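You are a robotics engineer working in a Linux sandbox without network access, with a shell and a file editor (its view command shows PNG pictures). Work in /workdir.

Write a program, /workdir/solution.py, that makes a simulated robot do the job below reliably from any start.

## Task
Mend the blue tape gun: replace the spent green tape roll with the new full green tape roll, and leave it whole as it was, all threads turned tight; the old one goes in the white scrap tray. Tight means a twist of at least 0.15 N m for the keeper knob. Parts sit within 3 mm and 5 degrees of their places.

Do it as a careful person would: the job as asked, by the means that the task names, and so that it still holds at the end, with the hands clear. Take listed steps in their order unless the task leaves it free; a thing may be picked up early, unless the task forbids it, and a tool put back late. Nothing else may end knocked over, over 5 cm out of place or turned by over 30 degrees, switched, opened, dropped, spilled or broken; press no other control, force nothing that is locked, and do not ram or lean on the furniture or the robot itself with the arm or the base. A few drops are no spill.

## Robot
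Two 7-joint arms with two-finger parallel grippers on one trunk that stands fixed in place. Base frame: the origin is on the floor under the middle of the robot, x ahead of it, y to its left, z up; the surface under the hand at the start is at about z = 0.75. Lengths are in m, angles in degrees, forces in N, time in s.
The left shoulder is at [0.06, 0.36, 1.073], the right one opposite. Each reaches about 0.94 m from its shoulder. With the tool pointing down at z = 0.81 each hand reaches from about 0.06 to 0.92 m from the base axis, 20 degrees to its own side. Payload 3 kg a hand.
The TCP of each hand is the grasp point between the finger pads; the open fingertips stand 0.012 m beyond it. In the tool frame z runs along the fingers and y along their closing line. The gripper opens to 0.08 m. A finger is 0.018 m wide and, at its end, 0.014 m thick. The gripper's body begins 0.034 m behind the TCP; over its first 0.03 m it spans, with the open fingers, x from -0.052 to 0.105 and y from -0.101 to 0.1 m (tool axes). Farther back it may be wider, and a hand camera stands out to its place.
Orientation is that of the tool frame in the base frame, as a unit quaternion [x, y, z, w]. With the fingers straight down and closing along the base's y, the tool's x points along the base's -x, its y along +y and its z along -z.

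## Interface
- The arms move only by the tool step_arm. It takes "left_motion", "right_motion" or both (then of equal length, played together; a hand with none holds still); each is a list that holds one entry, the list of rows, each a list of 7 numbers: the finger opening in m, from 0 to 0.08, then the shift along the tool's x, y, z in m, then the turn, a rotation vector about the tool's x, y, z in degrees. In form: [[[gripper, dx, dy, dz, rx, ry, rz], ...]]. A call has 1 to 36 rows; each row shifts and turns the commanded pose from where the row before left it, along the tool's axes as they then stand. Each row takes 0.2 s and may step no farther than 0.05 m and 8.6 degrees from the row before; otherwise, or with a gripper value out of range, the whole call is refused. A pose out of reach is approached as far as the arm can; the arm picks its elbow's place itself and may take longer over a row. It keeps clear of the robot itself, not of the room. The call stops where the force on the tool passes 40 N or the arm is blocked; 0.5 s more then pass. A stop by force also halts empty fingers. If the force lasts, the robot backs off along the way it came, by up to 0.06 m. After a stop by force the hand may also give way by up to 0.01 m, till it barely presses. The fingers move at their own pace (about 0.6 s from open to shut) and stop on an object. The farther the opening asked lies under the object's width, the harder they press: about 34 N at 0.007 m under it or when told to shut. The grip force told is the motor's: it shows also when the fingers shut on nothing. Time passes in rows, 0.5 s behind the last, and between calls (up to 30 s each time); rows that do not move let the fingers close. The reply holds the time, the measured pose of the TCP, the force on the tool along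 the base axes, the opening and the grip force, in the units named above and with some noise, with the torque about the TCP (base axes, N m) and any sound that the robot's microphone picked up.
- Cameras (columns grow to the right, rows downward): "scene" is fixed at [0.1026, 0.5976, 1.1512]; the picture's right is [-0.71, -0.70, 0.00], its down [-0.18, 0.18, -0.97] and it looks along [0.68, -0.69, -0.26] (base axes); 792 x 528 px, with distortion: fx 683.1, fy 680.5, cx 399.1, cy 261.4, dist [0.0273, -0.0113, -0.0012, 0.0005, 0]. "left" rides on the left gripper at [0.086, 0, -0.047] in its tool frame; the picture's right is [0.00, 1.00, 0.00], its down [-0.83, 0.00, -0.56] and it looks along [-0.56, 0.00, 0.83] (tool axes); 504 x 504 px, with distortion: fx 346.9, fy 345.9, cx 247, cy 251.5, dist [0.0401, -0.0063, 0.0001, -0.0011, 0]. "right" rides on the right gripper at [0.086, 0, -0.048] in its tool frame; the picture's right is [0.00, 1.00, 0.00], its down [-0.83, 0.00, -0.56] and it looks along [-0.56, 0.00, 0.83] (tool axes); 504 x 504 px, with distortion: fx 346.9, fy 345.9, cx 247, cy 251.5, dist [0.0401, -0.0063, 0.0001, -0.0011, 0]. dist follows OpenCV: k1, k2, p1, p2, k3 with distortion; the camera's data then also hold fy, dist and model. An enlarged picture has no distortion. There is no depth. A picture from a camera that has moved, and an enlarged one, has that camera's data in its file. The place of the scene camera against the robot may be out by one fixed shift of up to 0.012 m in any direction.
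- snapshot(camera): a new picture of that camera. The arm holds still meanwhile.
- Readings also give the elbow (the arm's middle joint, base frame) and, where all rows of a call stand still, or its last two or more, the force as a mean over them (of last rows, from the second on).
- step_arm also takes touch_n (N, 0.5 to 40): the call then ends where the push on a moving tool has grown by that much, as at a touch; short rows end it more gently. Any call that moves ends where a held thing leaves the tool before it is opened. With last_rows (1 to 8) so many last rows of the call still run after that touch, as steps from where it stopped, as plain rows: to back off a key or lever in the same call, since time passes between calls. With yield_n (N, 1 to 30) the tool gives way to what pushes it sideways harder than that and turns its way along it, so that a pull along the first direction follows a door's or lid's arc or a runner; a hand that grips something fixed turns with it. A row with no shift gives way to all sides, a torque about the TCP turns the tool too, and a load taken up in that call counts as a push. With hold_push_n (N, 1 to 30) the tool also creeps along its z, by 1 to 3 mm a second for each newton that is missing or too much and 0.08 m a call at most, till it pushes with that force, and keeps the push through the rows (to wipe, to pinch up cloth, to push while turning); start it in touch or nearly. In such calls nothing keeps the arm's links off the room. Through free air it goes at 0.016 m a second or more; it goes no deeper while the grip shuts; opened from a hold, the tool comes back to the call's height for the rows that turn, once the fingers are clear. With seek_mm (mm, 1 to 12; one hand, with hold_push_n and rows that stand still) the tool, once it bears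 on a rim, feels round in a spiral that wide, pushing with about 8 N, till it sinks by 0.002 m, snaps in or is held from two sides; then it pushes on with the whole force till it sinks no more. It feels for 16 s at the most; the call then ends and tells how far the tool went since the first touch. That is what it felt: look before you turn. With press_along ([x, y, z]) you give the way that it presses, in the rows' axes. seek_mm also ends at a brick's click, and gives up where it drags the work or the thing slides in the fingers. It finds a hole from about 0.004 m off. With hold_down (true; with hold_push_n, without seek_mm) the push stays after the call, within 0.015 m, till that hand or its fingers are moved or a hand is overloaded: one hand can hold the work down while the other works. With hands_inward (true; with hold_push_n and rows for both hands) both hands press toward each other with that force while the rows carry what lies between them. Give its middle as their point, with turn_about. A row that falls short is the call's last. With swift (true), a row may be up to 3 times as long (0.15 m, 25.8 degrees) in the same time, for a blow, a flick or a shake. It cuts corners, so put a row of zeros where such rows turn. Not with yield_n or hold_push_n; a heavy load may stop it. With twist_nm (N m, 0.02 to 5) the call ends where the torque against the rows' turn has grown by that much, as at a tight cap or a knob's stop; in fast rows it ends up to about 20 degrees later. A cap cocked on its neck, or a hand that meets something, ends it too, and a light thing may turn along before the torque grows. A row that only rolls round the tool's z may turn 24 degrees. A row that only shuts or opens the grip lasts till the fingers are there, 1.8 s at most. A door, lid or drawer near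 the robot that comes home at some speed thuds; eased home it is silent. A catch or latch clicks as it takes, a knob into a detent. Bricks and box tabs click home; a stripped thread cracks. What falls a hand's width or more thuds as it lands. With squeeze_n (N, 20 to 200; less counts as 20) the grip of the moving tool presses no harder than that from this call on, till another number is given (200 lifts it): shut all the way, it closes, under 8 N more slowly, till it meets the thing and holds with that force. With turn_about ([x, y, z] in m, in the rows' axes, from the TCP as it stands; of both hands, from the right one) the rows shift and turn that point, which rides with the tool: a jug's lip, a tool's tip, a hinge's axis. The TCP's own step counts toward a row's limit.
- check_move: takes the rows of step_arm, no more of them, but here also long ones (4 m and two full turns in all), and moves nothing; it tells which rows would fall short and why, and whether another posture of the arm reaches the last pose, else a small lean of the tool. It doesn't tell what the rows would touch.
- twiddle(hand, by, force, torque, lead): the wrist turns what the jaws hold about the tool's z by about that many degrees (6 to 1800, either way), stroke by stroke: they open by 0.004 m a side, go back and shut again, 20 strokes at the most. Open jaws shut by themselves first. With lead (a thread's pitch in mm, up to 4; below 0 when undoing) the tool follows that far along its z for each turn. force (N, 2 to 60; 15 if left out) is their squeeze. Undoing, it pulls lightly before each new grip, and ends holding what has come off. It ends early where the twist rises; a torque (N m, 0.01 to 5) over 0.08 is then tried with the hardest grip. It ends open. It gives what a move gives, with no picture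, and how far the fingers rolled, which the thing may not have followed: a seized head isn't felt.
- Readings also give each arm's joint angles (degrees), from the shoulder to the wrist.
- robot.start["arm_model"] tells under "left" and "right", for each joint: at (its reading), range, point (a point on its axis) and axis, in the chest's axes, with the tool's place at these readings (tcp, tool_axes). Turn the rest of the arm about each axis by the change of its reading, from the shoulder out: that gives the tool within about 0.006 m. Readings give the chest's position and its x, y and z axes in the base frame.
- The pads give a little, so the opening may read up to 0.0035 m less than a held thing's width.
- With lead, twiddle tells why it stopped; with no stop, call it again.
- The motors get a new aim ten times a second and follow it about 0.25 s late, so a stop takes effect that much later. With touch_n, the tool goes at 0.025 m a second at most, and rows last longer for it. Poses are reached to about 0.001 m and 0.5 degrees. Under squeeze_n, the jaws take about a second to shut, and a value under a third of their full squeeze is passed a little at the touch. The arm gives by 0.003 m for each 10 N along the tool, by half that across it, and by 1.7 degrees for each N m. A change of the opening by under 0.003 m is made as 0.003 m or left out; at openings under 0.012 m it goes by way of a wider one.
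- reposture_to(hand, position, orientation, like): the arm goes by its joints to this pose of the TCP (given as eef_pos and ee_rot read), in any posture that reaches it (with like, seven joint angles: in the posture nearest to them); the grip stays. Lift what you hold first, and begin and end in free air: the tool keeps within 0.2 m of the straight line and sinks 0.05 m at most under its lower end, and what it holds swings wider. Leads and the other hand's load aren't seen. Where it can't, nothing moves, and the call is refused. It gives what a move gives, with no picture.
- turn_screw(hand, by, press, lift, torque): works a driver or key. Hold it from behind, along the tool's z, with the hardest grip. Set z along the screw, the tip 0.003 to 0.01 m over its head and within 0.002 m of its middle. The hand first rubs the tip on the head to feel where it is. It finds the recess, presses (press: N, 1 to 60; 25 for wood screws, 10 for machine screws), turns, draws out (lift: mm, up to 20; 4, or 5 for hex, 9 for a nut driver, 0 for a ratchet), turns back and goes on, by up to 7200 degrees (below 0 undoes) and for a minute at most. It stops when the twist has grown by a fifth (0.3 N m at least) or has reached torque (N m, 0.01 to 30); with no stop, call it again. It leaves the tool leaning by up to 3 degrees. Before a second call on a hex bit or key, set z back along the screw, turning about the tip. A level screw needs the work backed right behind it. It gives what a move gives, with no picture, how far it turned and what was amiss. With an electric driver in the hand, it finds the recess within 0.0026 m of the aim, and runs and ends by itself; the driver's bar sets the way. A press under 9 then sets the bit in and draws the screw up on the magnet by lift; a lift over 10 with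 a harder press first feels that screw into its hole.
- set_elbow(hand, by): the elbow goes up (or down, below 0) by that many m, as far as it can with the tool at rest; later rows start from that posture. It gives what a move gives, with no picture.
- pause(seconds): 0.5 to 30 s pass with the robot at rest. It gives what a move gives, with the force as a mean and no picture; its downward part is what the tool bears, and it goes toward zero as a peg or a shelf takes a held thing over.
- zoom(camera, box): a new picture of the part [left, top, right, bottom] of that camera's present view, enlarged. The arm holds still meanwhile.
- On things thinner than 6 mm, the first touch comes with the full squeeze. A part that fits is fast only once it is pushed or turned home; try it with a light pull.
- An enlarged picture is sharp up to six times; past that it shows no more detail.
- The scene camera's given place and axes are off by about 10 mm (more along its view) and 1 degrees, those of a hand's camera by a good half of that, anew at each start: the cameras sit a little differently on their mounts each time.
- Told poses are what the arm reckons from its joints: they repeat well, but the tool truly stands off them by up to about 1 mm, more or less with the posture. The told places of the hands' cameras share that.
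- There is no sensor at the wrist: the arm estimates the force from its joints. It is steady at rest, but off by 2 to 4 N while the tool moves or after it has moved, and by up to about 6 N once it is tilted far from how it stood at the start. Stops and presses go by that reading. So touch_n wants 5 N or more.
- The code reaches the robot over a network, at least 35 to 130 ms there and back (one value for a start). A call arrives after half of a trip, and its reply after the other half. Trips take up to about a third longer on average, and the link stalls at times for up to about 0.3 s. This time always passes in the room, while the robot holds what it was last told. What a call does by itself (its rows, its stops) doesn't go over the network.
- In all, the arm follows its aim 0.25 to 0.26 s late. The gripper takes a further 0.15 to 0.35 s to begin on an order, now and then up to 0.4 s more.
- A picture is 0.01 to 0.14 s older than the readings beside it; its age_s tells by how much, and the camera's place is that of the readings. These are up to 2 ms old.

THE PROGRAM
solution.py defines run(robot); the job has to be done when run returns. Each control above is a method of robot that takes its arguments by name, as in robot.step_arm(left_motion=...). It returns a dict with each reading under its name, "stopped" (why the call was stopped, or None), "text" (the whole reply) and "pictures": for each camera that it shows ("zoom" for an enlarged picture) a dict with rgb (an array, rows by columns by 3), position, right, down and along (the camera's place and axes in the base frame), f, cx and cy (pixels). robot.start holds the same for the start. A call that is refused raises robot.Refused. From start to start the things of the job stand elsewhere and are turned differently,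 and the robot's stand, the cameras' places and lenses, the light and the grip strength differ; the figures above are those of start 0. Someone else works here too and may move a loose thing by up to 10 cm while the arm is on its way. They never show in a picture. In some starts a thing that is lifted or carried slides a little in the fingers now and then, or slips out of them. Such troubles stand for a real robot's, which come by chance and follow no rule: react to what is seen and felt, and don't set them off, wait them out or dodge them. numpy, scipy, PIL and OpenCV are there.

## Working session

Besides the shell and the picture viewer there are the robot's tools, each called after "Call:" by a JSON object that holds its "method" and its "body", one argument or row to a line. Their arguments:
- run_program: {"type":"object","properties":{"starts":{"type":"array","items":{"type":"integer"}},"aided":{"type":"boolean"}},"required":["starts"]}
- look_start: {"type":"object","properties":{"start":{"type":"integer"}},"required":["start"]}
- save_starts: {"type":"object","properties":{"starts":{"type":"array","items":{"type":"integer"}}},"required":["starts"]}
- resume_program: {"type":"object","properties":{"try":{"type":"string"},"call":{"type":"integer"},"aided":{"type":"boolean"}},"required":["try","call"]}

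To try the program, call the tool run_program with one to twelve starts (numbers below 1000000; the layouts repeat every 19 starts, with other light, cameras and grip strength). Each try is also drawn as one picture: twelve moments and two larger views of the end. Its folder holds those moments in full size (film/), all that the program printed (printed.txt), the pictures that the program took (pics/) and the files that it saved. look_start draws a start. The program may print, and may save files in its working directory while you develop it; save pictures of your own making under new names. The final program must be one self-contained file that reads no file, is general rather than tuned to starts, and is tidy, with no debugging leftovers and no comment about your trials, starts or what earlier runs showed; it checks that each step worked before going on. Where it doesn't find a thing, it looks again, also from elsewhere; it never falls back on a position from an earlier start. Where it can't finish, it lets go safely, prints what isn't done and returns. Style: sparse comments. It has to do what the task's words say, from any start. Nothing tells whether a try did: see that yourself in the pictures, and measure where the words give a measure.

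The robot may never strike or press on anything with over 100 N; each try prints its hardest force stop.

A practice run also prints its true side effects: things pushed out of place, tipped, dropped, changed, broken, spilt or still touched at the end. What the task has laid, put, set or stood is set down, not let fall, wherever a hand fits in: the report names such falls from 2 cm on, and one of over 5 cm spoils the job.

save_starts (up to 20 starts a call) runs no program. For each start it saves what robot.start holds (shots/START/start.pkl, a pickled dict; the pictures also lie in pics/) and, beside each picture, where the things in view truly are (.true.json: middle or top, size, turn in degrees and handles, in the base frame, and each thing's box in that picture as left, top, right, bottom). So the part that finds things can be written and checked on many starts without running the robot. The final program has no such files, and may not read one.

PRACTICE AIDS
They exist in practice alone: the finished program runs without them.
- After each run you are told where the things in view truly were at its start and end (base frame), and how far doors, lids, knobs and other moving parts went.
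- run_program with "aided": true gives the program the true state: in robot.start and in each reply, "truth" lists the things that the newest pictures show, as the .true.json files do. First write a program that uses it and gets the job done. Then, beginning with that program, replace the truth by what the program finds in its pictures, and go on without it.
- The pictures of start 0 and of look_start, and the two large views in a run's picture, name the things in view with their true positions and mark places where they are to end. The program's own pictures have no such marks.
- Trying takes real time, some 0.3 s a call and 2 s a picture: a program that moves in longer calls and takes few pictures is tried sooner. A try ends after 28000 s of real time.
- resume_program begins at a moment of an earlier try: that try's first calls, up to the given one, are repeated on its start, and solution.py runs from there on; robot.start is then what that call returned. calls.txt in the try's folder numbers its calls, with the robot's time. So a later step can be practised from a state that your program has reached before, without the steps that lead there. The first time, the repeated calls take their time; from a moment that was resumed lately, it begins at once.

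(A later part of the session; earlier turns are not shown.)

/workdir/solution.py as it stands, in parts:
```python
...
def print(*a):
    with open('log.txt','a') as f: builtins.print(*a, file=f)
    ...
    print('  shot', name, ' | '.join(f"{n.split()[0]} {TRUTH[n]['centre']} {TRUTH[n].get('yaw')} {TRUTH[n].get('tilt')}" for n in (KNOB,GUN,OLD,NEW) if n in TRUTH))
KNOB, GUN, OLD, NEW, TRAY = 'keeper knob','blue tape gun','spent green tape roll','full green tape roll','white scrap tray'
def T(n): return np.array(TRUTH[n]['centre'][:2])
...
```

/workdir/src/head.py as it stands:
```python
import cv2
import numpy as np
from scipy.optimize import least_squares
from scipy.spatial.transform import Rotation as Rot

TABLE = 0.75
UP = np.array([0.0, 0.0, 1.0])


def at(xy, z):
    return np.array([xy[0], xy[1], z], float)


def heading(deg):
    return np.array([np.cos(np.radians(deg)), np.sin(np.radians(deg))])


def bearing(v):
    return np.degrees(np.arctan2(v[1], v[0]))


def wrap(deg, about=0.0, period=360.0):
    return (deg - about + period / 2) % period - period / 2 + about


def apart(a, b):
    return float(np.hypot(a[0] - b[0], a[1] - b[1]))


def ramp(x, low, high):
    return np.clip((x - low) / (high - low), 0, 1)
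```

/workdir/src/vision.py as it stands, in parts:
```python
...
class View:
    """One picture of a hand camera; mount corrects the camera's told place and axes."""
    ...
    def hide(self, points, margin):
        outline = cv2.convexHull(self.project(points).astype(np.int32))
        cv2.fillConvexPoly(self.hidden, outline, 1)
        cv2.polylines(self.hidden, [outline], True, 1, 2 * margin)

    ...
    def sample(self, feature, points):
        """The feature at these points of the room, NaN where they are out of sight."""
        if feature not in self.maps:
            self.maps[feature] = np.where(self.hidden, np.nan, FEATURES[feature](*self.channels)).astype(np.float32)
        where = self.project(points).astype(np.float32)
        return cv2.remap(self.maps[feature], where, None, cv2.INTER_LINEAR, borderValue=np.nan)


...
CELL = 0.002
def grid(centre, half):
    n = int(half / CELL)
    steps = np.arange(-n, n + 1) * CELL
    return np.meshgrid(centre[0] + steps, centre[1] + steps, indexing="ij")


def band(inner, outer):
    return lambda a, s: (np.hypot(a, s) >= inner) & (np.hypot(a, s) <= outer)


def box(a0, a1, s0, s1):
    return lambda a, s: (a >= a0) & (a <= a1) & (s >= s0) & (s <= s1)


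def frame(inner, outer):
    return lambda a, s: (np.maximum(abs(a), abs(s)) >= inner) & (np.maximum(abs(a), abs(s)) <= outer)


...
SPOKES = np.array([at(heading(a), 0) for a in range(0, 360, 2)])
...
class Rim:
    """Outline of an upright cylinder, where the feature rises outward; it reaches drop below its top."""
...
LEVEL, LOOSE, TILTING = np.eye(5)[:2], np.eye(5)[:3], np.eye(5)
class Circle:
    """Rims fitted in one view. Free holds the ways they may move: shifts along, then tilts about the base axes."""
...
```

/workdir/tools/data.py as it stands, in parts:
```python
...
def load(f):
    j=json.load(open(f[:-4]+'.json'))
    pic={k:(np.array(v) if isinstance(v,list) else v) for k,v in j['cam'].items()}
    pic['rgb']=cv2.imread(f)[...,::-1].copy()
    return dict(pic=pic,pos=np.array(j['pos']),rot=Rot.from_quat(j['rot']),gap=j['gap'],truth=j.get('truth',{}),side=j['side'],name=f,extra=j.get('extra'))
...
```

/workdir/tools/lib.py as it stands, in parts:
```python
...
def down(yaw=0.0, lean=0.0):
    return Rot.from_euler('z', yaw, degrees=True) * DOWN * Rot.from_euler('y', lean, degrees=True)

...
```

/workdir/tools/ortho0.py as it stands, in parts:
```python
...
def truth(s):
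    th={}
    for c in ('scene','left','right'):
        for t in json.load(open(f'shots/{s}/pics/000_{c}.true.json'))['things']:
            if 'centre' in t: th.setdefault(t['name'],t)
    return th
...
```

View /workdir/view/a.png

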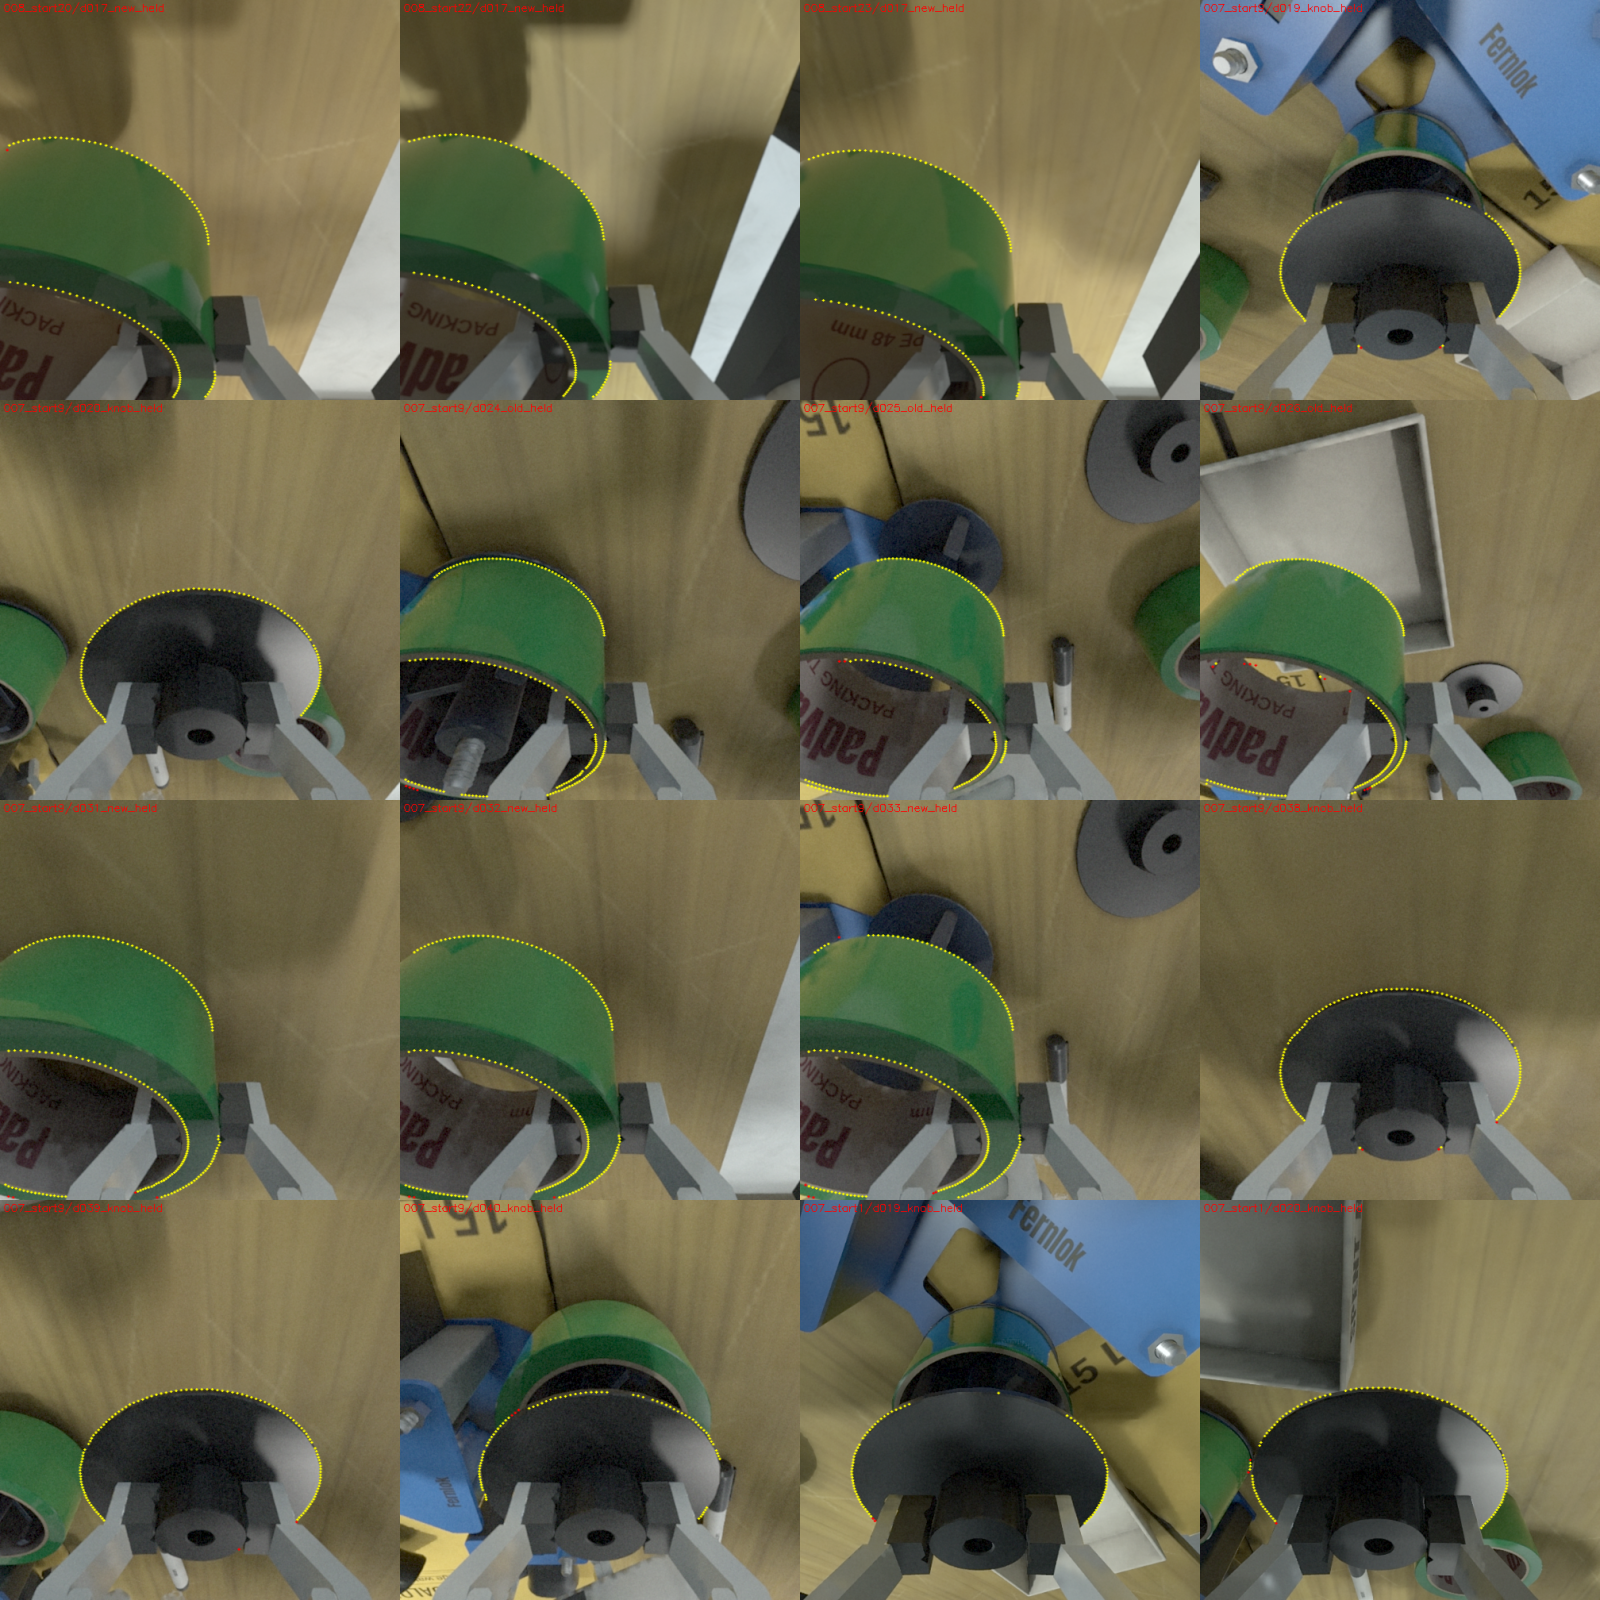

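```bash
cd /workdir && cat > src/things.py <<'EOF'

# ---------------------------------------------------------------- the things of the job

WIDTH = 0.048                   # of a roll
FLANGE_Z = TABLE + 0.013        # the gun lies on its side, hub upward
ROLL_Z = FLANGE_Z + WIDTH
DISC_Z = TABLE + 0.064          # top of the knob's disc when tight
THREAD = 0.0076                 # how far the knob travels on its thread
PITCH = 1.25                    # mm
HANDLE = (0.0445, 0.175)        # where to hold the gun, in its own axes from the hub
PLATE_Z, HANDLE_Z = TABLE + 0.068, TABLE + 0.037


@dataclass(eq=False)
class Part:
    """A round part. Its place is the middle of its top face (of the disc, for the knob)."""
    name: str
    patches: list
    rims: list
    height: float               # of that face over what the part stands on
    arm_out: float              # the grip's distance from the axis
    grip_up: float              # the grip's height over that face
    thick: float                # between the pads
    opening: float
    yaws: tuple = (0.0,)

    def find(self, view, near, half, top=None, free=LOOSE):
        top = TABLE + self.height if top is None else top
        patches = [(feature, top - drop, outline, weight) for feature, drop, outline, weight in self.patches]
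        score, xy, _ = match(view, patches, near, half, self.yaws)
        circle = Circle(view, self.rims, at(xy, top), free, 0.007)
        return circle if score > 0.3 and circle.share > 0.35 and abs(circle.z - top) < 0.03 else None


def near_side(outline):
    return lambda a, s: outline(a, s) & (a > 0.6 * abs(s))


KNOB = Part("keeper knob",
            [("grey", 0, band(0, 0.042), 1), ("grey", 0, band(0.046, 0.056), -1)],
            [Rim("chroma", 0.0437, 0.0015)],
            height=0.0025, arm_out=0.0, grip_up=0.015, thick=0.0295, opening=0.048)
FULL = Part("full roll",
            [("green", 0, band(0.042, 0.049), 1), ("green", 0, band(0.028, 0.038), -1)],
            [Rim("greener", 0.0402), Rim("redder", 0.0497, WIDTH)],
            height=WIDTH, arm_out=0.044, grip_up=-0.008, thick=0.013, opening=0.054)
SPENT = Part("spent roll",
             [("green", WIDTH / 2, near_side(band(0.038, 0.045)), 1), ("green", 0, band(0.028, 0.038), -1),
              ("green", WIDTH, near_side(band(0.044, 0.052)), -0.5),
              ("green", 0, lambda a, s: near_side(band(0.043, 0.05))(-a, s), -1)],
             [Rim("red", 0.038), Rim("redder", 0.0412, WIDTH)],
             height=WIDTH, arm_out=0.0395, grip_up=-0.006, thick=0.0045, opening=0.02, yaws=tuple(range(0, 360, 30)))
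FLANGE = [Rim("warmer", 0.0425, 0.002)]

GUN = [("blue", PLATE_Z, box(0.066, 0.116, -0.032, 0.04), 0.4),
       ("blue", PLATE_Z, box(0.01, 0.079, 0.075, 0.1), 0.35),
       ("blue", PLATE_Z, box(0.12, 0.13, -0.034, 0.04), -0.2),
       ("blue", PLATE_Z, box(0.06, 0.118, -0.046, -0.036), -0.2),
       ("blue", PLATE_Z, box(0.008, 0.081, 0.104, 0.114), -0.2),
       ("blue", PLATE_Z, box(0.084, 0.094, 0.073, 0.102), -0.15),
       ("grey", HANDLE_Z, box(0.028, 0.061, 0.115, 0.2), 0.25),
       ("grey", HANDLE_Z, lambda a, s: box(0.023, 0.033, 0.12, 0.18)(abs(a - HANDLE[0]), s), -0.25)]
TRAY = [("pale", TABLE + 0.032, frame(0, 0.07), 1), ("pale", TABLE + 0.032, frame(0.076, 0.092), -1)]


def find_gun(view, near, half):
    """The hub's place and the way from the hub to the roller side, or None."""
    _, xy, yaw = match(view, GUN, near, half, range(-180, 180, 10), 0.21)
    score, xy, yaw = match(view, GUN, xy, 0.012, yaw + np.arange(-6.0, 6.1), 0.21)
    return (xy, yaw) if score > 0.5 else None


def find_tray(view, near, half):
    score, xy, _ = match(view, TRAY, near, half, range(0, 90, 6), 0.14)
    return xy if score > 0.55 else None


def free_spot(view, wish, room):
    """The place nearest to the wish with that much bare table round it, or None."""
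    x, y = grid(wish, 0.25)
    floor = np.dstack([x, y, np.full_like(x, TABLE)])
    clutter = sum(view.sample(feature, floor) for feature in ("grey", "green", "blue"))
    bare = cv2.blur(np.nan_to_num(clutter, nan=1.0), (3, 3)) < 0.4
    clear = cv2.distanceTransform(np.pad(bare, 1).astype(np.uint8), cv2.DIST_L2, 5)[1:-1, 1:-1] * CELL
    cost = np.hypot(x - wish[0], y - wish[1]) + 3 * np.maximum(room - clear, 0)
    best = np.unravel_index(cost.argmin(), cost.shape)
    return np.array([x[best], y[best]]) if clear[best] > 0.7 * room else None
EOF
cat > src/motion.py <<'EOF'

# ---------------------------------------------------------------- arms

DOWN = Rot.from_quat([0, 1, 0, 0])
SHOULDER = {"left": np.array([0.06, 0.36]), "right": np.array([0.06, -0.36])}
REACH = 0.775                   # from the shoulder, with the tool straight down
CLEAR_Z = TABLE + 0.135         # from here up a hand and its load pass over everything


class Failure(Exception):
    pass


def attitude(yaw, lean):
    return Rot.from_rotvec(at(lean, 0), degrees=True) * Rot.from_euler("z", yaw, degrees=True) * DOWN


class Arm:
    """A hand that points down, turned by yaw, and leans outward only where it must to reach."""

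    def __init__(self, robot, side):
        self.robot, self.side = robot, side
        self.mount = np.zeros(6)
        self.load, self.offset = None, np.zeros(3)      # the part held, and its place in the tool's axes
        self.note(robot.start)
        self.grip = min(self.gap, 0.08)
        self.sync()

    def note(self, reply):
        self.pos = np.array(reply[self.side + "_eef_pos"], float)
        self.rot = Rot.from_quat(reply[self.side + "_ee_rot"])
        self.gap = reply[self.side + "_finger_gap"]
        self.joints = reply[self.side + "_joint angles"]
        return reply

    def sync(self):
        """Takes the measured pose as the commanded one; the joints tell how far the wrist is wound."""
        pointing = self.rot.apply(UP)
        axis = np.cross(-UP, pointing)
        sine = max(np.linalg.norm(axis), 1e-9)
        lean = np.degrees(np.arctan2(sine, -pointing[2])) * axis / sine
        level = Rot.from_rotvec(-lean, degrees=True) * self.rot
        wound = self.joints[0] + self.joints[2] - self.joints[6]
        self.aim, self.lean = self.pos.copy(), lean[:2]
        self.yaw = wrap(bearing(-level.apply([1, 0, 0])), wound if self.side == "right" else -wound)

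    def play(self, rows, **options):
        for i in range(0, len(rows), 36):
            part = [[float(v) for v in row] for row in rows[i:i + 36]]
            reply = self.note(self.robot.step_arm(**{self.side + "_motion": [part]}, **options))
            cut_short = reply["stopped"] or "out of reach" in reply["text"]
            if cut_short or "hold_push_n" in options:
                self.sync()
            if cut_short:
                return False
        return True

    def move(self, pos=None, yaw=None, lean=None, speed=0.24, **options):
        pos = self.aim if pos is None else np.array(pos, float)
        yaw = self.yaw if yaw is None else yaw
        lean = self.lean if lean is None else np.array(lean, float)
        count = max(np.linalg.norm(pos - self.aim) / (0.2 * speed),
                    (abs(yaw - self.yaw) + np.linalg.norm(lean - self.lean)) / 8.4)
        steps = np.ones(max(1, int(np.ceil(count))))
        if count > 2 and "touch_n" not in options:
            steps = np.r_[1 / 3, 2 / 3, steps[1:], 2 / 3, 1 / 3]
        p0, r0, rows = self.aim, attitude(self.yaw, self.lean), []
        for s in np.cumsum(steps) / steps.sum():
            p = self.aim + s * (pos - self.aim)
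            r = attitude(self.yaw + s * (yaw - self.yaw), self.lean + s * (lean - self.lean))
            rows.append([self.grip, *r0.inv().apply(p - p0), *(r0.inv() * r).as_rotvec(degrees=True)])
            p0, r0 = p, r
        self.aim, self.yaw, self.lean = pos, yaw, lean
        return self.play(rows, **options)

    def jaws(self, grip, **options):
        self.grip = min(grip, 0.08)
        self.play([[self.grip, 0, 0, 0, 0, 0, 0]] * 3, **options)

    def twiddle(self, by, force, **options):
        reply = self.note(self.robot.twiddle(hand=self.side, by=by, force=force, lead=PITCH * np.sign(by), **options))
        self.grip = min(self.gap, 0.08)
        self.sync()
        return reply["stopped"] or ""

    def distance(self, xy):
        return apart(xy, SHOULDER[self.side])

    def lean_for(self, xy):
        out = (xy[:2] - SHOULDER[self.side]) / self.distance(xy)
        return np.clip((self.distance(xy) - REACH) / 0.0032, 0, 26) * np.array([out[1], -out[0]])

    def rise(self):
        return self.aim[2] > CLEAR_Z - 0.002 or self.move(at(self.aim, CLEAR_Z), speed=0.1 if self.load else 0.2)

    def travel(self, pos, yaw=None, grip=None):
        """Goes up, across and down."""
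        if apart(pos, self.aim) > 0.012 and not self.rise():
            return False
        self.grip = self.grip if grip is None else grip
        across = pos if apart(pos, self.aim) <= 0.012 else at(pos, max(pos[2], CLEAR_Z))
        arrived = self.move(across, yaw, self.lean_for(pos), speed=0.16 if self.load else 0.24)
        return arrived and (across[2] == pos[2] or self.move(pos))

    def lower(self, z, touch=6):
        """Goes down to z or to a touch; true if nothing was in the way."""
        return self.move(at(self.aim, z), speed=0.04, touch_n=touch) or self.pos[2] < z + 0.0015

    def holds(self, part):
        return abs(self.gap - part.thick) < 0.003

    def look(self, bare=False):
        """A picture with the fingers and the load masked out, unless bare."""
        view = View(self.robot.snapshot(camera=self.side)["pictures"][self.side], self.mount)
        if bare:
            return view
        margin = 5 if self.mount.any() else 20
        for side in (-1, 1):
            finger = [(x, side * (self.gap / 2 + y), z) for x in (-0.011, 0.011)
                      for y, z in ((-0.001, 0.013), (0.016, 0.013), (-0.001, -0.036), (0.035, -0.036))]
            view.hide(self.pos + self.rot.apply(finger), margin)
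        if self.load:
            ring = self.pos + self.rot.apply(self.offset) + 0.053 * SPOKES
            view.hide(np.r_[ring, ring - self.load.height * UP], margin)
        return view

    def inspect(self):
        """Measures how the load sits in the fingers; None if it isn't seen there."""
        view, closing = self.look(bare=True), self.rot.apply([0, 1, 0])[:2]
        free = np.r_[LOOSE, [[0, 0, 0, *closing]]]
        guess = self.pos + self.rot.apply(self.offset)
        fits = [Circle(view, self.load.rims, guess, free, 0.007, tilt * closing) for tilt in (0, -7, 7)]
        best = max(fits, key=lambda fit: fit.share)
        return best if best.share > 0.2 else None
EOF
cat > src/job.py <<'EOF'

# ---------------------------------------------------------------- the job

TIGHT = 0.3                     # N m
REST = {"left": at((0.48, 0.38), TABLE + 0.3), "right": at((0.42, -0.46), TABLE + 0.3)}
LOOKOUTS = [(0.54, -0.14), (0.54, 0.28), (0.5, -0.4), (0.32, -0.15), (0.32, 0.2), (0.7, -0.2), (0.7, 0.3), (0.5, 0.55)]


class Job:
    def __init__(self, robot):
        self.left, self.right = Arm(robot, "left"), Arm(robot, "right")
        self.hub, self.forward = None, None
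        self.seen = {}          # where things were last seen or put
        self.steadied = False

    # ---- getting about and finding things

    def use(self, arm):
        """Gets the other hand out of the way, unless it is steadying the gun."""
        if arm is self.left:
            self.release_gun()
        other = self.right if arm is self.left else self.left
        if not self.steadied and np.linalg.norm(other.aim - REST[other.side]) > 0.01:
            other.travel(REST[other.side], yaw=0.0)
        return arm

    def search(self, name, finder, near=None):
        """Looks down where the thing should be, then from the lookouts all over the table."""
        if near is not None:
            arm = self.use(self.left if self.right.distance(near) > 0.85 or near[1] > 0.2 else self.right)
            arm.travel(at(near - (0.07, 0), TABLE + 0.25), yaw=0.0)
            found = finder(arm.look(), near, 0.16)
            if found is not None:
                return found
        self.release_gun()
        spots = np.array(LOOKOUTS) + (0.12, 0)
        for spot in spots if near is None else sorted(spots, key=lambda xy: apart(xy, near)):
            arm = self.use(self.left if spot[1] > 0 else self.right)
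            arm.travel(at(spot - (0.12, 0), TABLE + 0.33), yaw=0.0)
            found = finder(arm.look(), spot, 0.3)
            if found is not None:
                return found
        raise Failure(f"the {name} is nowhere to be seen")

    def locate(self, part, near=None):
        near = self.seen.get(part, near)
        self.seen[part] = self.search(part.name, lambda *where: part.find(*where, free=LEVEL), near).xy

    def locate_gun(self):
        near = None if self.hub is None else self.on_gun(0.03, 0.03)
        self.hub, self.forward = self.search("blue tape gun", find_gun, near)

    def on_gun(self, ahead, along):
        return self.hub + ahead * heading(self.forward) + along * heading(self.forward + 90)

    def find_room(self, wish):
        arm = self.use(self.right)
        for shift in ((-0.03, 0), (-0.08, -0.08), (-0.08, 0.08)):
            arm.travel(at(wish + shift, TABLE + 0.3), yaw=0.0)
            spot = free_spot(arm.look(), wish, 0.08)
            if spot is not None:
                return spot
        raise Failure("there is no free place on the table")

    def sight_hub(self, finder):
        """Fits what is on the hub from right above it, and takes that as the hub's place."""
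        for _ in range(4):
            self.use(self.right).travel(at(self.hub, CLEAR_Z - 0.01), self.forward + 90, KNOB.opening)
            circle = finder(self.right.look())
            if circle is None:
                before = self.hub
                self.release_gun()
                self.locate_gun()
                if apart(before, self.hub) < 0.006:
                    return None
                continue
            moved, self.hub = apart(circle.xy, self.hub), circle.xy
            if moved < 0.006:
                return circle
        return None

    def sight(self, part, top, free=LOOSE):
        return self.sight_hub(lambda view: part.find(view, self.hub, 0.02, top, free))

    def sight_flange(self):
        def finder(view):
            circle = Circle(view, FLANGE, at(self.hub, FLANGE_Z), LEVEL, 0.008)
            return circle if circle.share > 0.4 else None
        return self.sight_hub(finder)

    def survey(self):
        """Finds the gun, and learns the right camera's true seat from views of the knob."""
        self.locate_gun()
        for _ in range(4):
            sightings = []
            for shift, up, turn in ((0, 0.155, 0), (0, 0.05, 0), (0.03, 0.085, 75), (0, 0.05, 160), (0, 0.155, 160)):
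                self.use(self.right).travel(at(self.on_gun(shift, shift), DISC_Z + up), self.forward + turn, 0.08)
                knob = KNOB.find(self.right.look(), self.hub, 0.03, DISC_Z)
                if knob is not None:
                    sightings.append(knob.sighting)
                    self.hub = knob.xy
            if len(sightings) >= 4:
                mount, hub, misfit = calibrate(sightings, at(self.hub, DISC_Z))
                if misfit < 0.0003:
                    self.right.mount, self.hub = mount, hub
                    return
            self.locate_gun()
        raise Failure("the keeper knob can't be made out on the gun")

    # ---- steadying the gun

    def steady_gun(self):
        """The left fingers close loosely round the handle, so that the gun can't turn with the knob."""
        for _ in range(3):
            if self.steadied:
                return
            self.locate_gun()
            arm = self.left
            self.right.travel(at(self.on_gun(-0.05, -0.05), TABLE + 0.2))
            arm.travel(at(self.on_gun(*HANDLE), HANDLE_Z + 0.05), self.forward - 90, 0.08)
            if arm.lower(HANDLE_Z + 0.002, touch=8):
                arm.jaws(0.0, squeeze_n=20)
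                self.steadied = 0.034 < arm.gap < 0.05
            arm.jaws(arm.gap + 0.003 if self.steadied else 0.08, squeeze_n=200)
            if not self.steadied:
                arm.rise()
        if not self.steadied:
            raise Failure("the gun's handle can't be held")

    def release_gun(self):
        if self.steadied:
            self.steadied = False
            self.left.jaws(0.08)
            self.left.travel(REST["left"], yaw=0.0)

    # ---- picking up and putting down

    def pick(self, arm, part, top=None, yaw=None):
        """Closes in on the part by sight, grips it (a roll by its wall) and lifts it."""
        top = TABLE + part.height if top is None else top
        side = 1 if arm is self.left else -1
        xy, low = self.seen[part], False
        self.use(arm)
        for _ in range(8):
            if not low:
                turn = bearing(xy - SHOULDER[arm.side]) - 90 * side if yaw is None else yaw
            grip = at(xy - side * part.arm_out * heading(turn + 90), top + part.grip_up)
            arm.travel(grip + (0.04 if low else 0.11) * UP, turn, part.opening)
            found = part.find(arm.look(), xy, 0.02 if low else 0.12, top)
            if found is None and not low:
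                return False
            if low and found is not None and apart(found.xy, xy) < 0.003:
                break
            low = found is not None and (not low or apart(found.xy, xy) < 0.01)
            xy = self.seen[part] = xy if found is None else found.xy
        else:
            return False
        grip = at(found.xy - side * part.arm_out * heading(turn + 90), grip[2])
        if arm.move(at(grip, arm.aim[2])) and arm.lower(grip[2]):
            arm.jaws(0.0)
            if arm.holds(part):
                arm.load, arm.offset = part, np.array([0, side * part.arm_out, part.grip_up])
                arm.rise()
                return self.still_holds(arm)
            arm.jaws(part.opening)
        arm.rise()
        return False

    def still_holds(self, arm):
        if arm.load and not arm.holds(arm.load):
            self.seen[arm.load] = (arm.pos + arm.rot.apply(arm.offset))[:2]
            self.let_go(arm)
        return arm.load is not None

    def let_go(self, arm):
        arm.jaws(arm.gap + 0.016)
        arm.load = None
        arm.rise()

    def carry(self, arm, xy, yaw=None):
        """Brings the load's axis over xy; false if the load was lost on the way."""
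        yaw = arm.yaw if yaw is None else yaw
        for _ in range(3):
            if arm.travel(at(xy - attitude(yaw, (0, 0)).apply(arm.offset)[:2], CLEAR_Z), yaw):
                return self.still_holds(arm)
            if not self.still_holds(arm):
                return False
        raise Failure(f"the way with the {arm.load.name} is blocked")

    def set_down(self, arm, floor=TABLE):
        """Lowers the load and lets go once it stands; false, still holding it, if something is in the way."""
        part = arm.load
        standing = floor + part.height + arm.offset[2]
        arm.move(at(arm.aim, standing + 0.03), speed=0.12)
        for touch in (5, 8, 8):
            if not self.still_holds(arm):
                return False
            arm.lower(standing - 0.012, touch)
            if arm.pos[2] < standing + 0.004:
                break
        if arm.pos[2] > standing + 0.018:
            arm.rise()
            return False
        self.seen[part] = (arm.pos + arm.rot.apply(arm.offset))[:2]
        self.let_go(arm)
        return True

    def put_aside(self, arm, spot, yaw=None):
        for shift in ((0, 0), (-0.06, 0), (-0.06, 0.08)):
            if not arm.load or not self.carry(arm, spot + shift, yaw) or self.set_down(arm):
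                return
        raise Failure(f"the {arm.load.name} can't be put down")

    def sits_square(self, arm, limit):
        """Measures the load in the fingers anew; true if it is still upright."""
        held = arm.inspect()
        if held is not None:
            arm.offset = arm.rot.inv().apply(held.centre - arm.pos)
        return held is not None and held.slant < limit

    # ---- the knob

    def grip_knob(self):
        """Puts the open fingers round the knob where it sits on the stud, and tells its height."""
        for _ in range(3):
            knob = self.sight(KNOB, DISC_Z + THREAD / 2)
            if knob is None:
                return None
            self.steady_gun()
            if apart(self.right.aim, knob.xy) < 0.007:
                self.right.move(at(knob.xy, knob.z + KNOB.grip_up + 0.025))
                if self.right.lower(knob.z + KNOB.grip_up):
                    return knob.z
        return None

    def unscrew(self):
        arm, force, last = self.right, 20, -np.inf
        for _ in range(8):
            height = self.grip_knob()
            if height is None:
                break
            force, last = force if height > last + 0.0007 else min(force + 20, 60), height
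            if "come off" in arm.twiddle(-1800, force):
                arm.jaws(0.0)
                arm.load, arm.offset = KNOB, np.array([0, 0, KNOB.grip_up])
                arm.rise()
                self.still_holds(arm)
                return
        raise Failure("the keeper knob doesn't come off")

    def remove_knob(self):
        self.knob_spot = self.find_room(self.on_gun(-0.21, -0.04))
        self.steady_gun()
        self.unscrew()
        self.put_aside(self.right, self.knob_spot, self.forward + 90)

    def set_on_stud(self):
        """Lowers the held knob on to the stud as far as the thread; false if it doesn't get there."""
        arm = self.right
        if not (self.carry(arm, self.on_gun(-0.1, -0.02), self.forward + 90) and self.sits_square(arm, 3)
                and self.carry(arm, self.hub)):
            return False
        started = DISC_Z + THREAD + arm.offset[2]
        arm.move(at(arm.aim, started + 0.016), speed=0.12)
        arm.lower(started - 0.003)
        if started + 0.0025 < arm.pos[2] < started + 0.012:
            arm.play([[arm.grip, 0, 0, 0, 0, 0, 0]] * 5, hold_push_n=8, seek_mm=5)
        if abs(arm.pos[2] - started) < 0.0025 and arm.holds(KNOB):
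            return True
        arm.rise()
        self.still_holds(arm)
        return False

    def tighten(self):
        """Screws the knob down; true if the twist rose with the knob at its old height."""
        arm = self.right
        self.let_go(arm) if apart(arm.offset, (0, 0)) > 0.0015 else None
        for _ in range(8):
            if not arm.load and self.grip_knob() is None:
                return False
            arm.load = None
            if "torque asked" in arm.twiddle(1800, 20, torque=TIGHT):
                knob = self.sight(KNOB, DISC_Z)
                return knob is not None and knob.z < DISC_Z + 0.001
        return False

    def refit_knob(self):
        arm = self.right
        for _ in range(6):
            self.steady_gun()
            if self.sight(FULL, ROLL_Z) is None:
                raise Failure("the full roll isn't on the hub")
            if not self.pick(arm, KNOB, yaw=self.forward + 90):
                self.locate(KNOB)
                continue
            if self.set_on_stud():
                if self.tighten():
                    return
                if self.sight(KNOB, DISC_Z + THREAD / 2) is not None:
                    self.unscrew()
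            self.put_aside(arm, self.knob_spot)
        raise Failure("the keeper knob doesn't go on")

    # ---- the rolls

    def scrap_spent_roll(self):
        arm, yaw = self.right, self.forward + 90
        self.tray = self.search("scrap tray", find_tray, self.on_gun(-0.04, -0.22))
        for _ in range(6):
            on_hub = self.sight(SPENT, ROLL_Z)
            if on_hub is None:
                self.locate(SPENT)
            else:
                self.seen[SPENT] = on_hub.xy
            if not self.pick(arm, SPENT, on_hub and ROLL_Z, yaw):
                continue
            for _ in range(3):
                if not self.carry(arm, self.tray + 0.03 * heading(yaw)):
                    break
                tray = find_tray(arm.look(), self.tray, 0.12)
                moved, self.tray = (0, self.tray) if tray is None else (apart(tray, self.tray), tray)
                self.sits_square(arm, 90)
                if moved < 0.02 and self.carry(arm, self.tray + 0.008 * heading(yaw - 90)) and self.set_down(arm, TABLE + 0.004):
                    break
            self.put_aside(arm, self.on_gun(-0.21, 0.11))
            self.tray = self.search("scrap tray", find_tray, self.tray)
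            roll = SPENT.find(arm.look(), self.tray, 0.05, TABLE + 0.004 + WIDTH)
            if roll is not None and apart(roll.xy, self.tray) < 0.04:
                return
        raise Failure("the spent roll doesn't get into the tray")

    def seat_roll(self):
        """Presses the roll on the hub home with shut fingers, if need be; true once it sits flat on the flange."""
        arm = self.right
        for _ in range(4):
            roll = self.sight(FULL, ROLL_Z, TILTING)
            if roll is None:
                return False
            if roll.z < ROLL_Z + 0.0012 and roll.slant < 2:
                return True
            high = bearing(-roll.tilt.apply(UP)[:2]) if roll.slant > 1 else self.forward + 180
            arm.travel(at(roll.xy + 0.045 * heading(high), roll.z + 0.035), wrap(high, self.forward + 90, 180), 0.0)
            arm.lower(ROLL_Z + 0.008, touch=20)
            arm.rise()
        return False

    def mount_full_roll(self):
        self.release_gun()
        handover = self.find_room(self.on_gun(-0.21, 0.11))
        self.seen[FULL] = self.search(FULL.name, lambda *where: FULL.find(*where, free=LEVEL), self.on_gun(0.08, 0.38)).xy
        arm = self.right
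        for _ in range(10):
            if arm.distance(self.seen[FULL]) > REACH:
                if self.pick(self.left, FULL):
                    self.put_aside(self.left, handover)
                if arm.distance(self.seen[FULL]) > REACH:
                    self.locate(FULL)
                    continue
            if self.sight_flange() is None:
                raise Failure("the hub isn't free")
            if not self.pick(arm, FULL):
                self.locate(FULL)
                continue
            if self.carry(arm, self.hub, self.forward + 90) and self.sits_square(arm, 3) and self.carry(arm, self.hub):
                seated = ROLL_Z + arm.offset[2]
                arm.move(at(arm.aim, seated + WIDTH + 0.004), speed=0.06)
                arm.lower(seated - 0.004, touch=15)
                if seated - 0.0035 < arm.pos[2] < seated + 0.015:
                    self.let_go(arm)
                    if self.seat_roll():
                        return
                    raise Failure("the full roll doesn't sit on the hub")
                arm.rise()
                self.still_holds(arm)
            self.put_aside(arm, handover)
            self.locate(FULL)
        raise Failure("the full roll doesn't get on to the hub")

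    def withdraw(self):
        for arm in (self.right, self.left):
            if arm.load:
                try:
                    self.put_aside(arm, self.on_gun(-0.21, 0.11))
                except Failure:
                    arm.lower(TABLE + 0.01)
                    self.let_go(arm)
        self.right.travel(REST["right"], yaw=0.0)
        self.release_gun()
        self.left.travel(REST["left"], yaw=0.0)


def run(robot):
    job = Job(robot)
    steps = [("find the blue tape gun", job.survey),
             ("take the keeper knob off", job.remove_knob),
             ("put the spent roll in the scrap tray", job.scrap_spent_roll),
             ("put the full roll on the hub", job.mount_full_roll),
             ("screw the keeper knob on tight", job.refit_knob)]
    try:
        while steps:
            steps[0][1]()
            steps.pop(0)
    except (Failure, robot.Refused) as trouble:
        print(f"Stopped: {trouble}. Not done: {'; '.join(name for name, _ in steps)}.")
    job.withdraw()
EOF
sed -i '1i from dataclasses import dataclass\n' src/head.py
cat > src/dev.py <<'EOF'


# ================= development only
import json as _json, builtins as _b, traceback as _tb, sys as _sys
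def _log(*a):
    with open('log.txt', 'a') as f: _b.print(*a, file=f)
np.set_printoptions(precision=4, suppress=True, linewidth=200)
def _where():
    return '/'.join(f.name for f in _tb.extract_stack() if f.name in vars(Job) and f.name not in ('use',))
class _Spy:
    def __init__(s, robot):
        s.r, s.start, s.Refused, s.n, s.last, s.truth = robot, robot.start, robot.Refused, 0, dict(robot.start), {}
    def __getattr__(s, name):
        def call(**kw):
            r = getattr(s.r, name)(**kw); s.n += 1
            for t in r.get('truth') or []:
                if 'centre' in t: s.truth[t['name']] = t
            if name == 'snapshot':
                c = kw['camera']; p = r['pictures'][c]; f = f'd{s.n:03d}_{c}'
                cv2.imwrite(f + '.png', p['rgb'][..., ::-1])
                _json.dump({'cam': {k: (v.tolist() if hasattr(v, 'tolist') else v) for k, v in p.items() if k != 'rgb'}, 'side': c, 'pos': list(s.last[c + '_eef_pos']), 'rot': list(s.last[c + '_ee_rot']), 'gap': s.last[c + '_finger_gap'], 'truth': s.truth, 'extra': {'where': _where(), 'mount': getattr(_JOB[0], c).mount.tolist()}}, open(f + '.json', 'w'), default=lambda v: v.tolist())
                _log(f'{s.n:3d} look {c} [{_where()}]', ' '.join(f"{n.split()[0]} {t['centre']}{t.get('tilt')}" for n, t in s.truth.items() if n.split()[0] in ('keeper', 'spent', 'full')))
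                return r
            s.last.update(r)
            h = kw.get('hand') or ('left' if 'left_motion' in kw else 'right')
            o = {k: v for k, v in kw.items() if 'motion' not in k and k != 'hand'}
            notes = [l[:150] for l in r['text'].split('\n') if not l.startswith(('left_', 'right_', 'chest', 't:')) and 'joints allow' not in l]
            _log(f"{s.n:3d} {h[0]} {name[:4]} t={r['t']}", np.array(r[h + '_eef_pos']), 'F', np.array(r[h + '_contact_force']).round(1), 'Mz', r[h + '_wrist_torque'][2], 'gap', r[h + '_finger_gap'], r[h + '_finger_force'], o or '', notes or '', f'[{_where()}]')
            return r
        return call
_JOB = []
_job_init = Job.__init__
def _init(self, robot): _JOB.append(self); _job_init(self, robot)
Job.__init__ = _init
def _wrap(f, show):
    def g(*a, **k):
        out = f(*a, **k); _log('      ', show(out, a)); return out
    return g
_circle_init = Circle.__init__
def _ci(self, view, rims, *a, **k):
    _circle_init(self, view, rims, *a, **k); _log('         circle', rims[0].feature, self.centre, 'share %.2f slant %.1f' % (self.share, self.slant))
Circle.__init__ = _ci
match = _wrap(match, lambda o, a: f'  match {a[1][0][0]} {o[0]:.2f} {o[1]} {o[2]}')
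calibrate = _wrap(calibrate, lambda o, a: f'calibrate {o}')
free_spot = _wrap(free_spot, lambda o, a: f'free {o} wish {a[1]}')
Job.sits_square = _wrap(Job.sits_square, lambda o, a: f'sits_square {o} {a[1].offset}')
_run = run
def run(robot):
    _run(_Spy(robot))
EOF
cat > build.sh <<'EOF'
#!/bin/sh
cd /workdir
cat src/head.py src/vision.py src/things.py src/motion.py src/job.py > final.py
if [ "$1" = final ]; then cp final.py solution.py; else cat final.py src/dev.py $2 > solution.py; fi
python -m py_compile solution.py && wc -l solution.py
EOF
chmod +x build.sh && ./build.sh
```

```text
903 solution.py
```

Call:
{"method": "run_program", "body": {
  "starts": [19,20,25,28],
  "aided": true
}}

```text
start 19: the program ran to its end; ended at 585 s after 164 calls; force stops 0; side effects: none; picture: runs/009_start19/film.png
truly, at the start (base frame, m): blue tape gun middle [0.741, -0.01, 0.792], turned -91.0 degrees; full green tape roll middle [0.863, 0.312, 0.774], turned 111.0 degrees; keeper knob middle [0.702, -0.077, 0.822], turned -91.0 degrees; spent green tape roll middle [0.702, -0.077, 0.787], turned -91.0 degrees; white scrap tray top [0.659, -0.278, 0.754], turned -101.0 degrees; white scrap tray middle [0.659, -0.278, 0.767], turned -101.0 degrees; ball of used tape middle [0.628, 0.185, 0.762], turned 10.0 degrees; ball of used tape middle [0.602, 0.335, 0.762], turned -90.0 degrees; ball of used tape middle [0.682, 0.275, 0.762], turned -40.0 degrees; empty tape core middle [0.638, 0.44, 0.774], turned -50.0 degrees; marker pen middle [0.615, 0.07, 0.759], turned -86.0 degrees
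truly, at the end (base frame, m): blue tape gun middle [0.733, -0.02, 0.792], turned -93.0 degrees; full green tape roll middle [0.692, -0.084, 0.787], turned 73.0 degrees; keeper knob middle [0.692, -0.085, 0.822], turned -163.0 degrees; spent green tape roll middle [0.664, -0.278, 0.778], turned -94.0 degrees; white scrap tray top [0.659, -0.278, 0.754], turned -101.0 degrees; ball of used tape middle [0.602, 0.335, 0.762], turned -90.0 degrees; empty tape core middle [0.638, 0.44, 0.774], turned -50.0 degrees; ball of used tape middle [0.682, 0.275, 0.762], turned -40.0 degrees; ball of used tape middle [0.628, 0.185, 0.762], turned 10.0 degrees; white scrap tray middle [0.659, -0.278, 0.767], turned -101.0 degrees; marker pen middle [0.615, 0.07, 0.759], turned -86.0 degrees
truly, parts that move: tape turns from 0 (shut) to 75 (open) degrees: 0 at the start, 0 to 0 on the way, 0 at the end; tape gun brake nut turns from 0 (shut) to 180 (open) degrees: 0 at the start, 0 to 0 on the way, 0 at the end; tape gun hub turns from 0 (shut) to 360 (open) degrees: -0 at the start, -0 to -0 on the way, -0 at the end; tape turns from 0 (shut) to 75 (open) degrees: 0 at the start, 0 to 0 on the way, 0 at the end; tape turns from 0 (shut) to 75 (open) degrees: 0 at the start, 0 to 0 on the way, 0 at the end; tape turns from 0 (shut) to 75 (open) degrees: 0 at the start, 0 to 0 on the way, 0 at the end; tape turns from 0 (shut) to 75 (open) degrees: 0 at the start, 0 to 0 on the way, 0 at the end; tape turns from 0 (shut) to 75 (open) degrees: 0 at the start, 0 to 0 on the way, 0 at the end

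start 20: the program ran to its end; ended at 604 s after 174 calls; force stops 0; side effects: none; picture: runs/009_start20/film.png
truly, at the start (base frame, m): blue tape gun middle [0.793, -0.078, 0.792], turned -84.0 degrees; full green tape roll middle [0.898, 0.238, 0.774], turned -100.0 degrees; keeper knob middle [0.762, -0.149, 0.822], turned -84.0 degrees; spent green tape roll middle [0.762, -0.149, 0.787], turned -84.0 degrees; white scrap tray top [0.714, -0.323, 0.754], turned -98.0 degrees; ball of used tape middle [0.652, 0.285, 0.762], turned -90.0 degrees; ball of used tape middle [0.678, 0.135, 0.762], turned 10.0 degrees; white scrap tray middle [0.714, -0.323, 0.767], turned -98.0 degrees; ball of used tape middle [0.732, 0.225, 0.762], turned -40.0 degrees; marker pen middle [0.665, 0.02, 0.759], turned -86.0 degrees; empty tape core middle [0.688, 0.39, 0.774], turned -50.0 degrees
truly, at the end (base frame, m): blue tape gun middle [0.79, -0.086, 0.792], turned -85.0 degrees; full green tape roll middle [0.758, -0.156, 0.787], turned -118.0 degrees; keeper knob middle [0.758, -0.156, 0.822], turned 159.0 degrees; spent green tape roll middle [0.721, -0.321, 0.778], turned -87.0 degrees; white scrap tray top [0.714, -0.323, 0.754], turned -98.0 degrees; empty tape core middle [0.688, 0.39, 0.774], turned -50.0 degrees; ball of used tape middle [0.652, 0.285, 0.762], turned -90.0 degrees; ball of used tape middle [0.732, 0.225, 0.762], turned -40.0 degrees; ball of used tape middle [0.678, 0.135, 0.762], turned 10.0 degrees; white scrap tray middle [0.714, -0.323, 0.767], turned -98.0 degrees; half used brown tape roll middle [0.697, 0.645, 0.774], turned -90.0 degrees
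truly, parts that move: tape turns from 0 (shut) to 75 (open) degrees: 0 at the start, 0 to 0 on the way, 0 at the end; tape turns from 0 (shut) to 75 (open) degrees: 0 at the start, 0 to 0 on the way, 0 at the end; tape turns from 0 (shut) to 75 (open) degrees: 0 at the start, 0 to 0 on the way, 0 at the end; tape turns from 0 (shut) to 75 (open) degrees: 0 at the start, 0 to 0 on the way, 0 at the end; tape gun brake nut turns from 0 (shut) to 180 (open) degrees: 0 at the start, 0 to 0 on the way, 0 at the end; tape gun hub turns from 0 (shut) to 360 (open) degrees: -0 at the start, -0 to -0 on the way, -0 at the end; tape turns from 0 (shut) to 75 (open) degrees: 0 at the start, 0 to 0 on the way, 0 at the end; tape turns from 0 (shut) to 75 (open) degrees: 0 at the start, 0 to 0 on the way, 0 at the end

start 25: the program ran to its end; ended at 65 s after 46 calls; force stops 0; side effects: none; picture: runs/009_start25/film.png
truly, at the start (base frame, m): blue tape gun middle [0.66, -0.178, 0.792], turned -90.0 degrees; full green tape roll middle [0.753, 0.175, 0.774], turned 50.0 degrees; keeper knob middle [0.622, -0.246, 0.822], turned -90.0 degrees; spent green tape roll middle [0.622, -0.246, 0.787], turned -90.0 degrees; white scrap tray top [0.572, -0.461, 0.754], turned -111.0 degrees; ball of used tape middle [0.582, 0.125, 0.762], turned -40.0 degrees; ball of used tape middle [0.528, 0.035, 0.762], turned 10.0 degrees; ball of used tape middle [0.502, 0.185, 0.762], turned -90.0 degrees; empty tape core middle [0.538, 0.29, 0.774], turned -50.0 degrees; marker pen middle [0.515, -0.08, 0.759], turned -86.0 degrees; white scrap tray middle [0.572, -0.461, 0.767], turned -111.0 degrees; tape gun middle [0.881, -0.121, 0.78], turned -48.0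 degrees
truly, at the end (base frame, m): blue tape gun middle [0.66, -0.178, 0.792], turned -90.0 degrees; full green tape roll middle [0.753, 0.175, 0.774], turned 50.0 degrees; keeper knob middle [0.622, -0.246, 0.822], turned -90.0 degrees; spent green tape roll middle [0.622, -0.246, 0.787], turned -90.0 degrees; white scrap tray top [0.572, -0.461, 0.754], turned -111.0 degrees; empty tape core middle [0.538, 0.29, 0.774], turned -50.0 degrees; half used brown tape roll middle [0.547, 0.545, 0.774], turned -90.0 degrees; white scrap tray middle [0.572, -0.461, 0.767], turned -111.0 degrees; ball of used tape middle [0.502, 0.185, 0.762], turned -90.0 degrees; ball of used tape middle [0.582, 0.125, 0.762], turned -40.0 degrees
truly, parts that move: tape turns from 0 (shut) to 75 (open) degrees: 0 at the start, 0 to 0 on the way, 0 at the end; tape turns from 0 (shut) to 75 (open) degrees: 0 at the start, 0 to 0 on the way, 0 at the end; tape turns from 0 (shut) to 75 (open) degrees: 0 at the start, 0 to 0 on the way, 0 at the end; tape turns from 0 (shut) to 75 (open) degrees: 0 at the start, 0 to 0 on the way, 0 at the end; tape turns from 0 (shut) to 75 (open) degrees: 0 at the start, 0 to 0 on the way, 0 at the end; tape turns from 0 (shut) to 75 (open) degrees: 0 at the start, 0 to 0 on the way, 0 at the end; tape turns from 0 (shut) to 75 (open) degrees: 0 at the start, 0 to 0 on the way, 0 at the end; tape turns from 0 (shut) to 75 (open) degrees: 0 at the start, 0 to 0 on the way, 0 at the end
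Stopped: the keeper knob doesn't come off. Not done: take the keeper knob off; put the spent roll in the scrap tray; put the full roll on the hub; screw the keeper knob on tight.

start 28: the program ran to its end; ended at 331 s after 102 calls; force stops 0; side effects: none; picture: runs/009_start28/film.png
truly, at the start (base frame, m): blue tape gun middle [0.8, -0.116, 0.792], turned -94.0 degrees; full green tape roll middle [0.857, 0.193, 0.774], turned -118.0 degrees; keeper knob middle [0.758, -0.181, 0.822], turned -94.0 degrees; spent green tape roll middle [0.758, -0.181, 0.787], turned -94.0 degrees; white scrap tray top [0.731, -0.406, 0.754], turned -83.0 degrees; ball of used tape middle [0.678, 0.085, 0.762], turned 10.0 degrees; marker pen middle [0.665, -0.03, 0.759], turned -86.0 degrees; ball of used tape middle [0.652, 0.235, 0.762], turned -90.0 degrees; ball of used tape middle [0.732, 0.175, 0.762], turned -40.0 degrees; white scrap tray middle [0.731, -0.406, 0.767], turned -83.0 degrees; empty tape core middle [0.688, 0.34, 0.774], turned -50.0 degrees
truly, at the end (base frame, m): blue tape gun middle [0.8, -0.12, 0.792], turned -94.0 degrees; full green tape roll middle [0.857, 0.193, 0.774], turned -118.0 degrees; keeper knob middle [0.546, -0.211, 0.76], turned -179.0 degrees; spent green tape roll middle [0.735, -0.407, 0.778], turned -96.0 degrees; white scrap tray top [0.732, -0.406, 0.754], turned -83.0 degrees; empty tape core middle [0.688, 0.34, 0.774], turned -50.0 degrees; ball of used tape middle [0.652, 0.235, 0.762], turned -90.0 degrees; half used brown tape roll middle [0.697, 0.595, 0.774], turned -90.0 degrees; white scrap tray middle [0.732, -0.406, 0.767], turned -83.0 degrees; ball of used tape middle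 [0.732, 0.175, 0.762], turned -40.0 degrees
truly, parts that move: tape turns from 0 (shut) to 75 (open) degrees: 0 at the start, 0 to 0 on the way, 0 at the end; tape turns from 0 (shut) to 75 (open) degrees: 0 at the start, 0 to 0 on the way, 0 at the end; tape turns from 0 (shut) to 75 (open) degrees: 0 at the start, 0 to 0 on the way, 0 at the end; tape turns from 0 (shut) to 75 (open) degrees: 0 at the start, 0 to 0 on the way, 0 at the end; tape turns from 0 (shut) to 75 (open) degrees: 0 at the start, 0 to 0 on the way, 0 at the end; tape gun brake nut turns from 0 (shut) to 180 (open) degrees: 0 at the start, 0 to 0 on the way, 0 at the end; tape turns from 0 (shut) to 75 (open) degrees: 0 at the start, 0 to 0 on the way, 0 at the end; tape turns from 0 (shut) to 75 (open) degrees: 0 at the start, 0 to 0 on the way, 0 at the end
Stopped: the full roll is nowhere to be seen. Not done: put the full roll on the hub; screw the keeper knob on tight.
```

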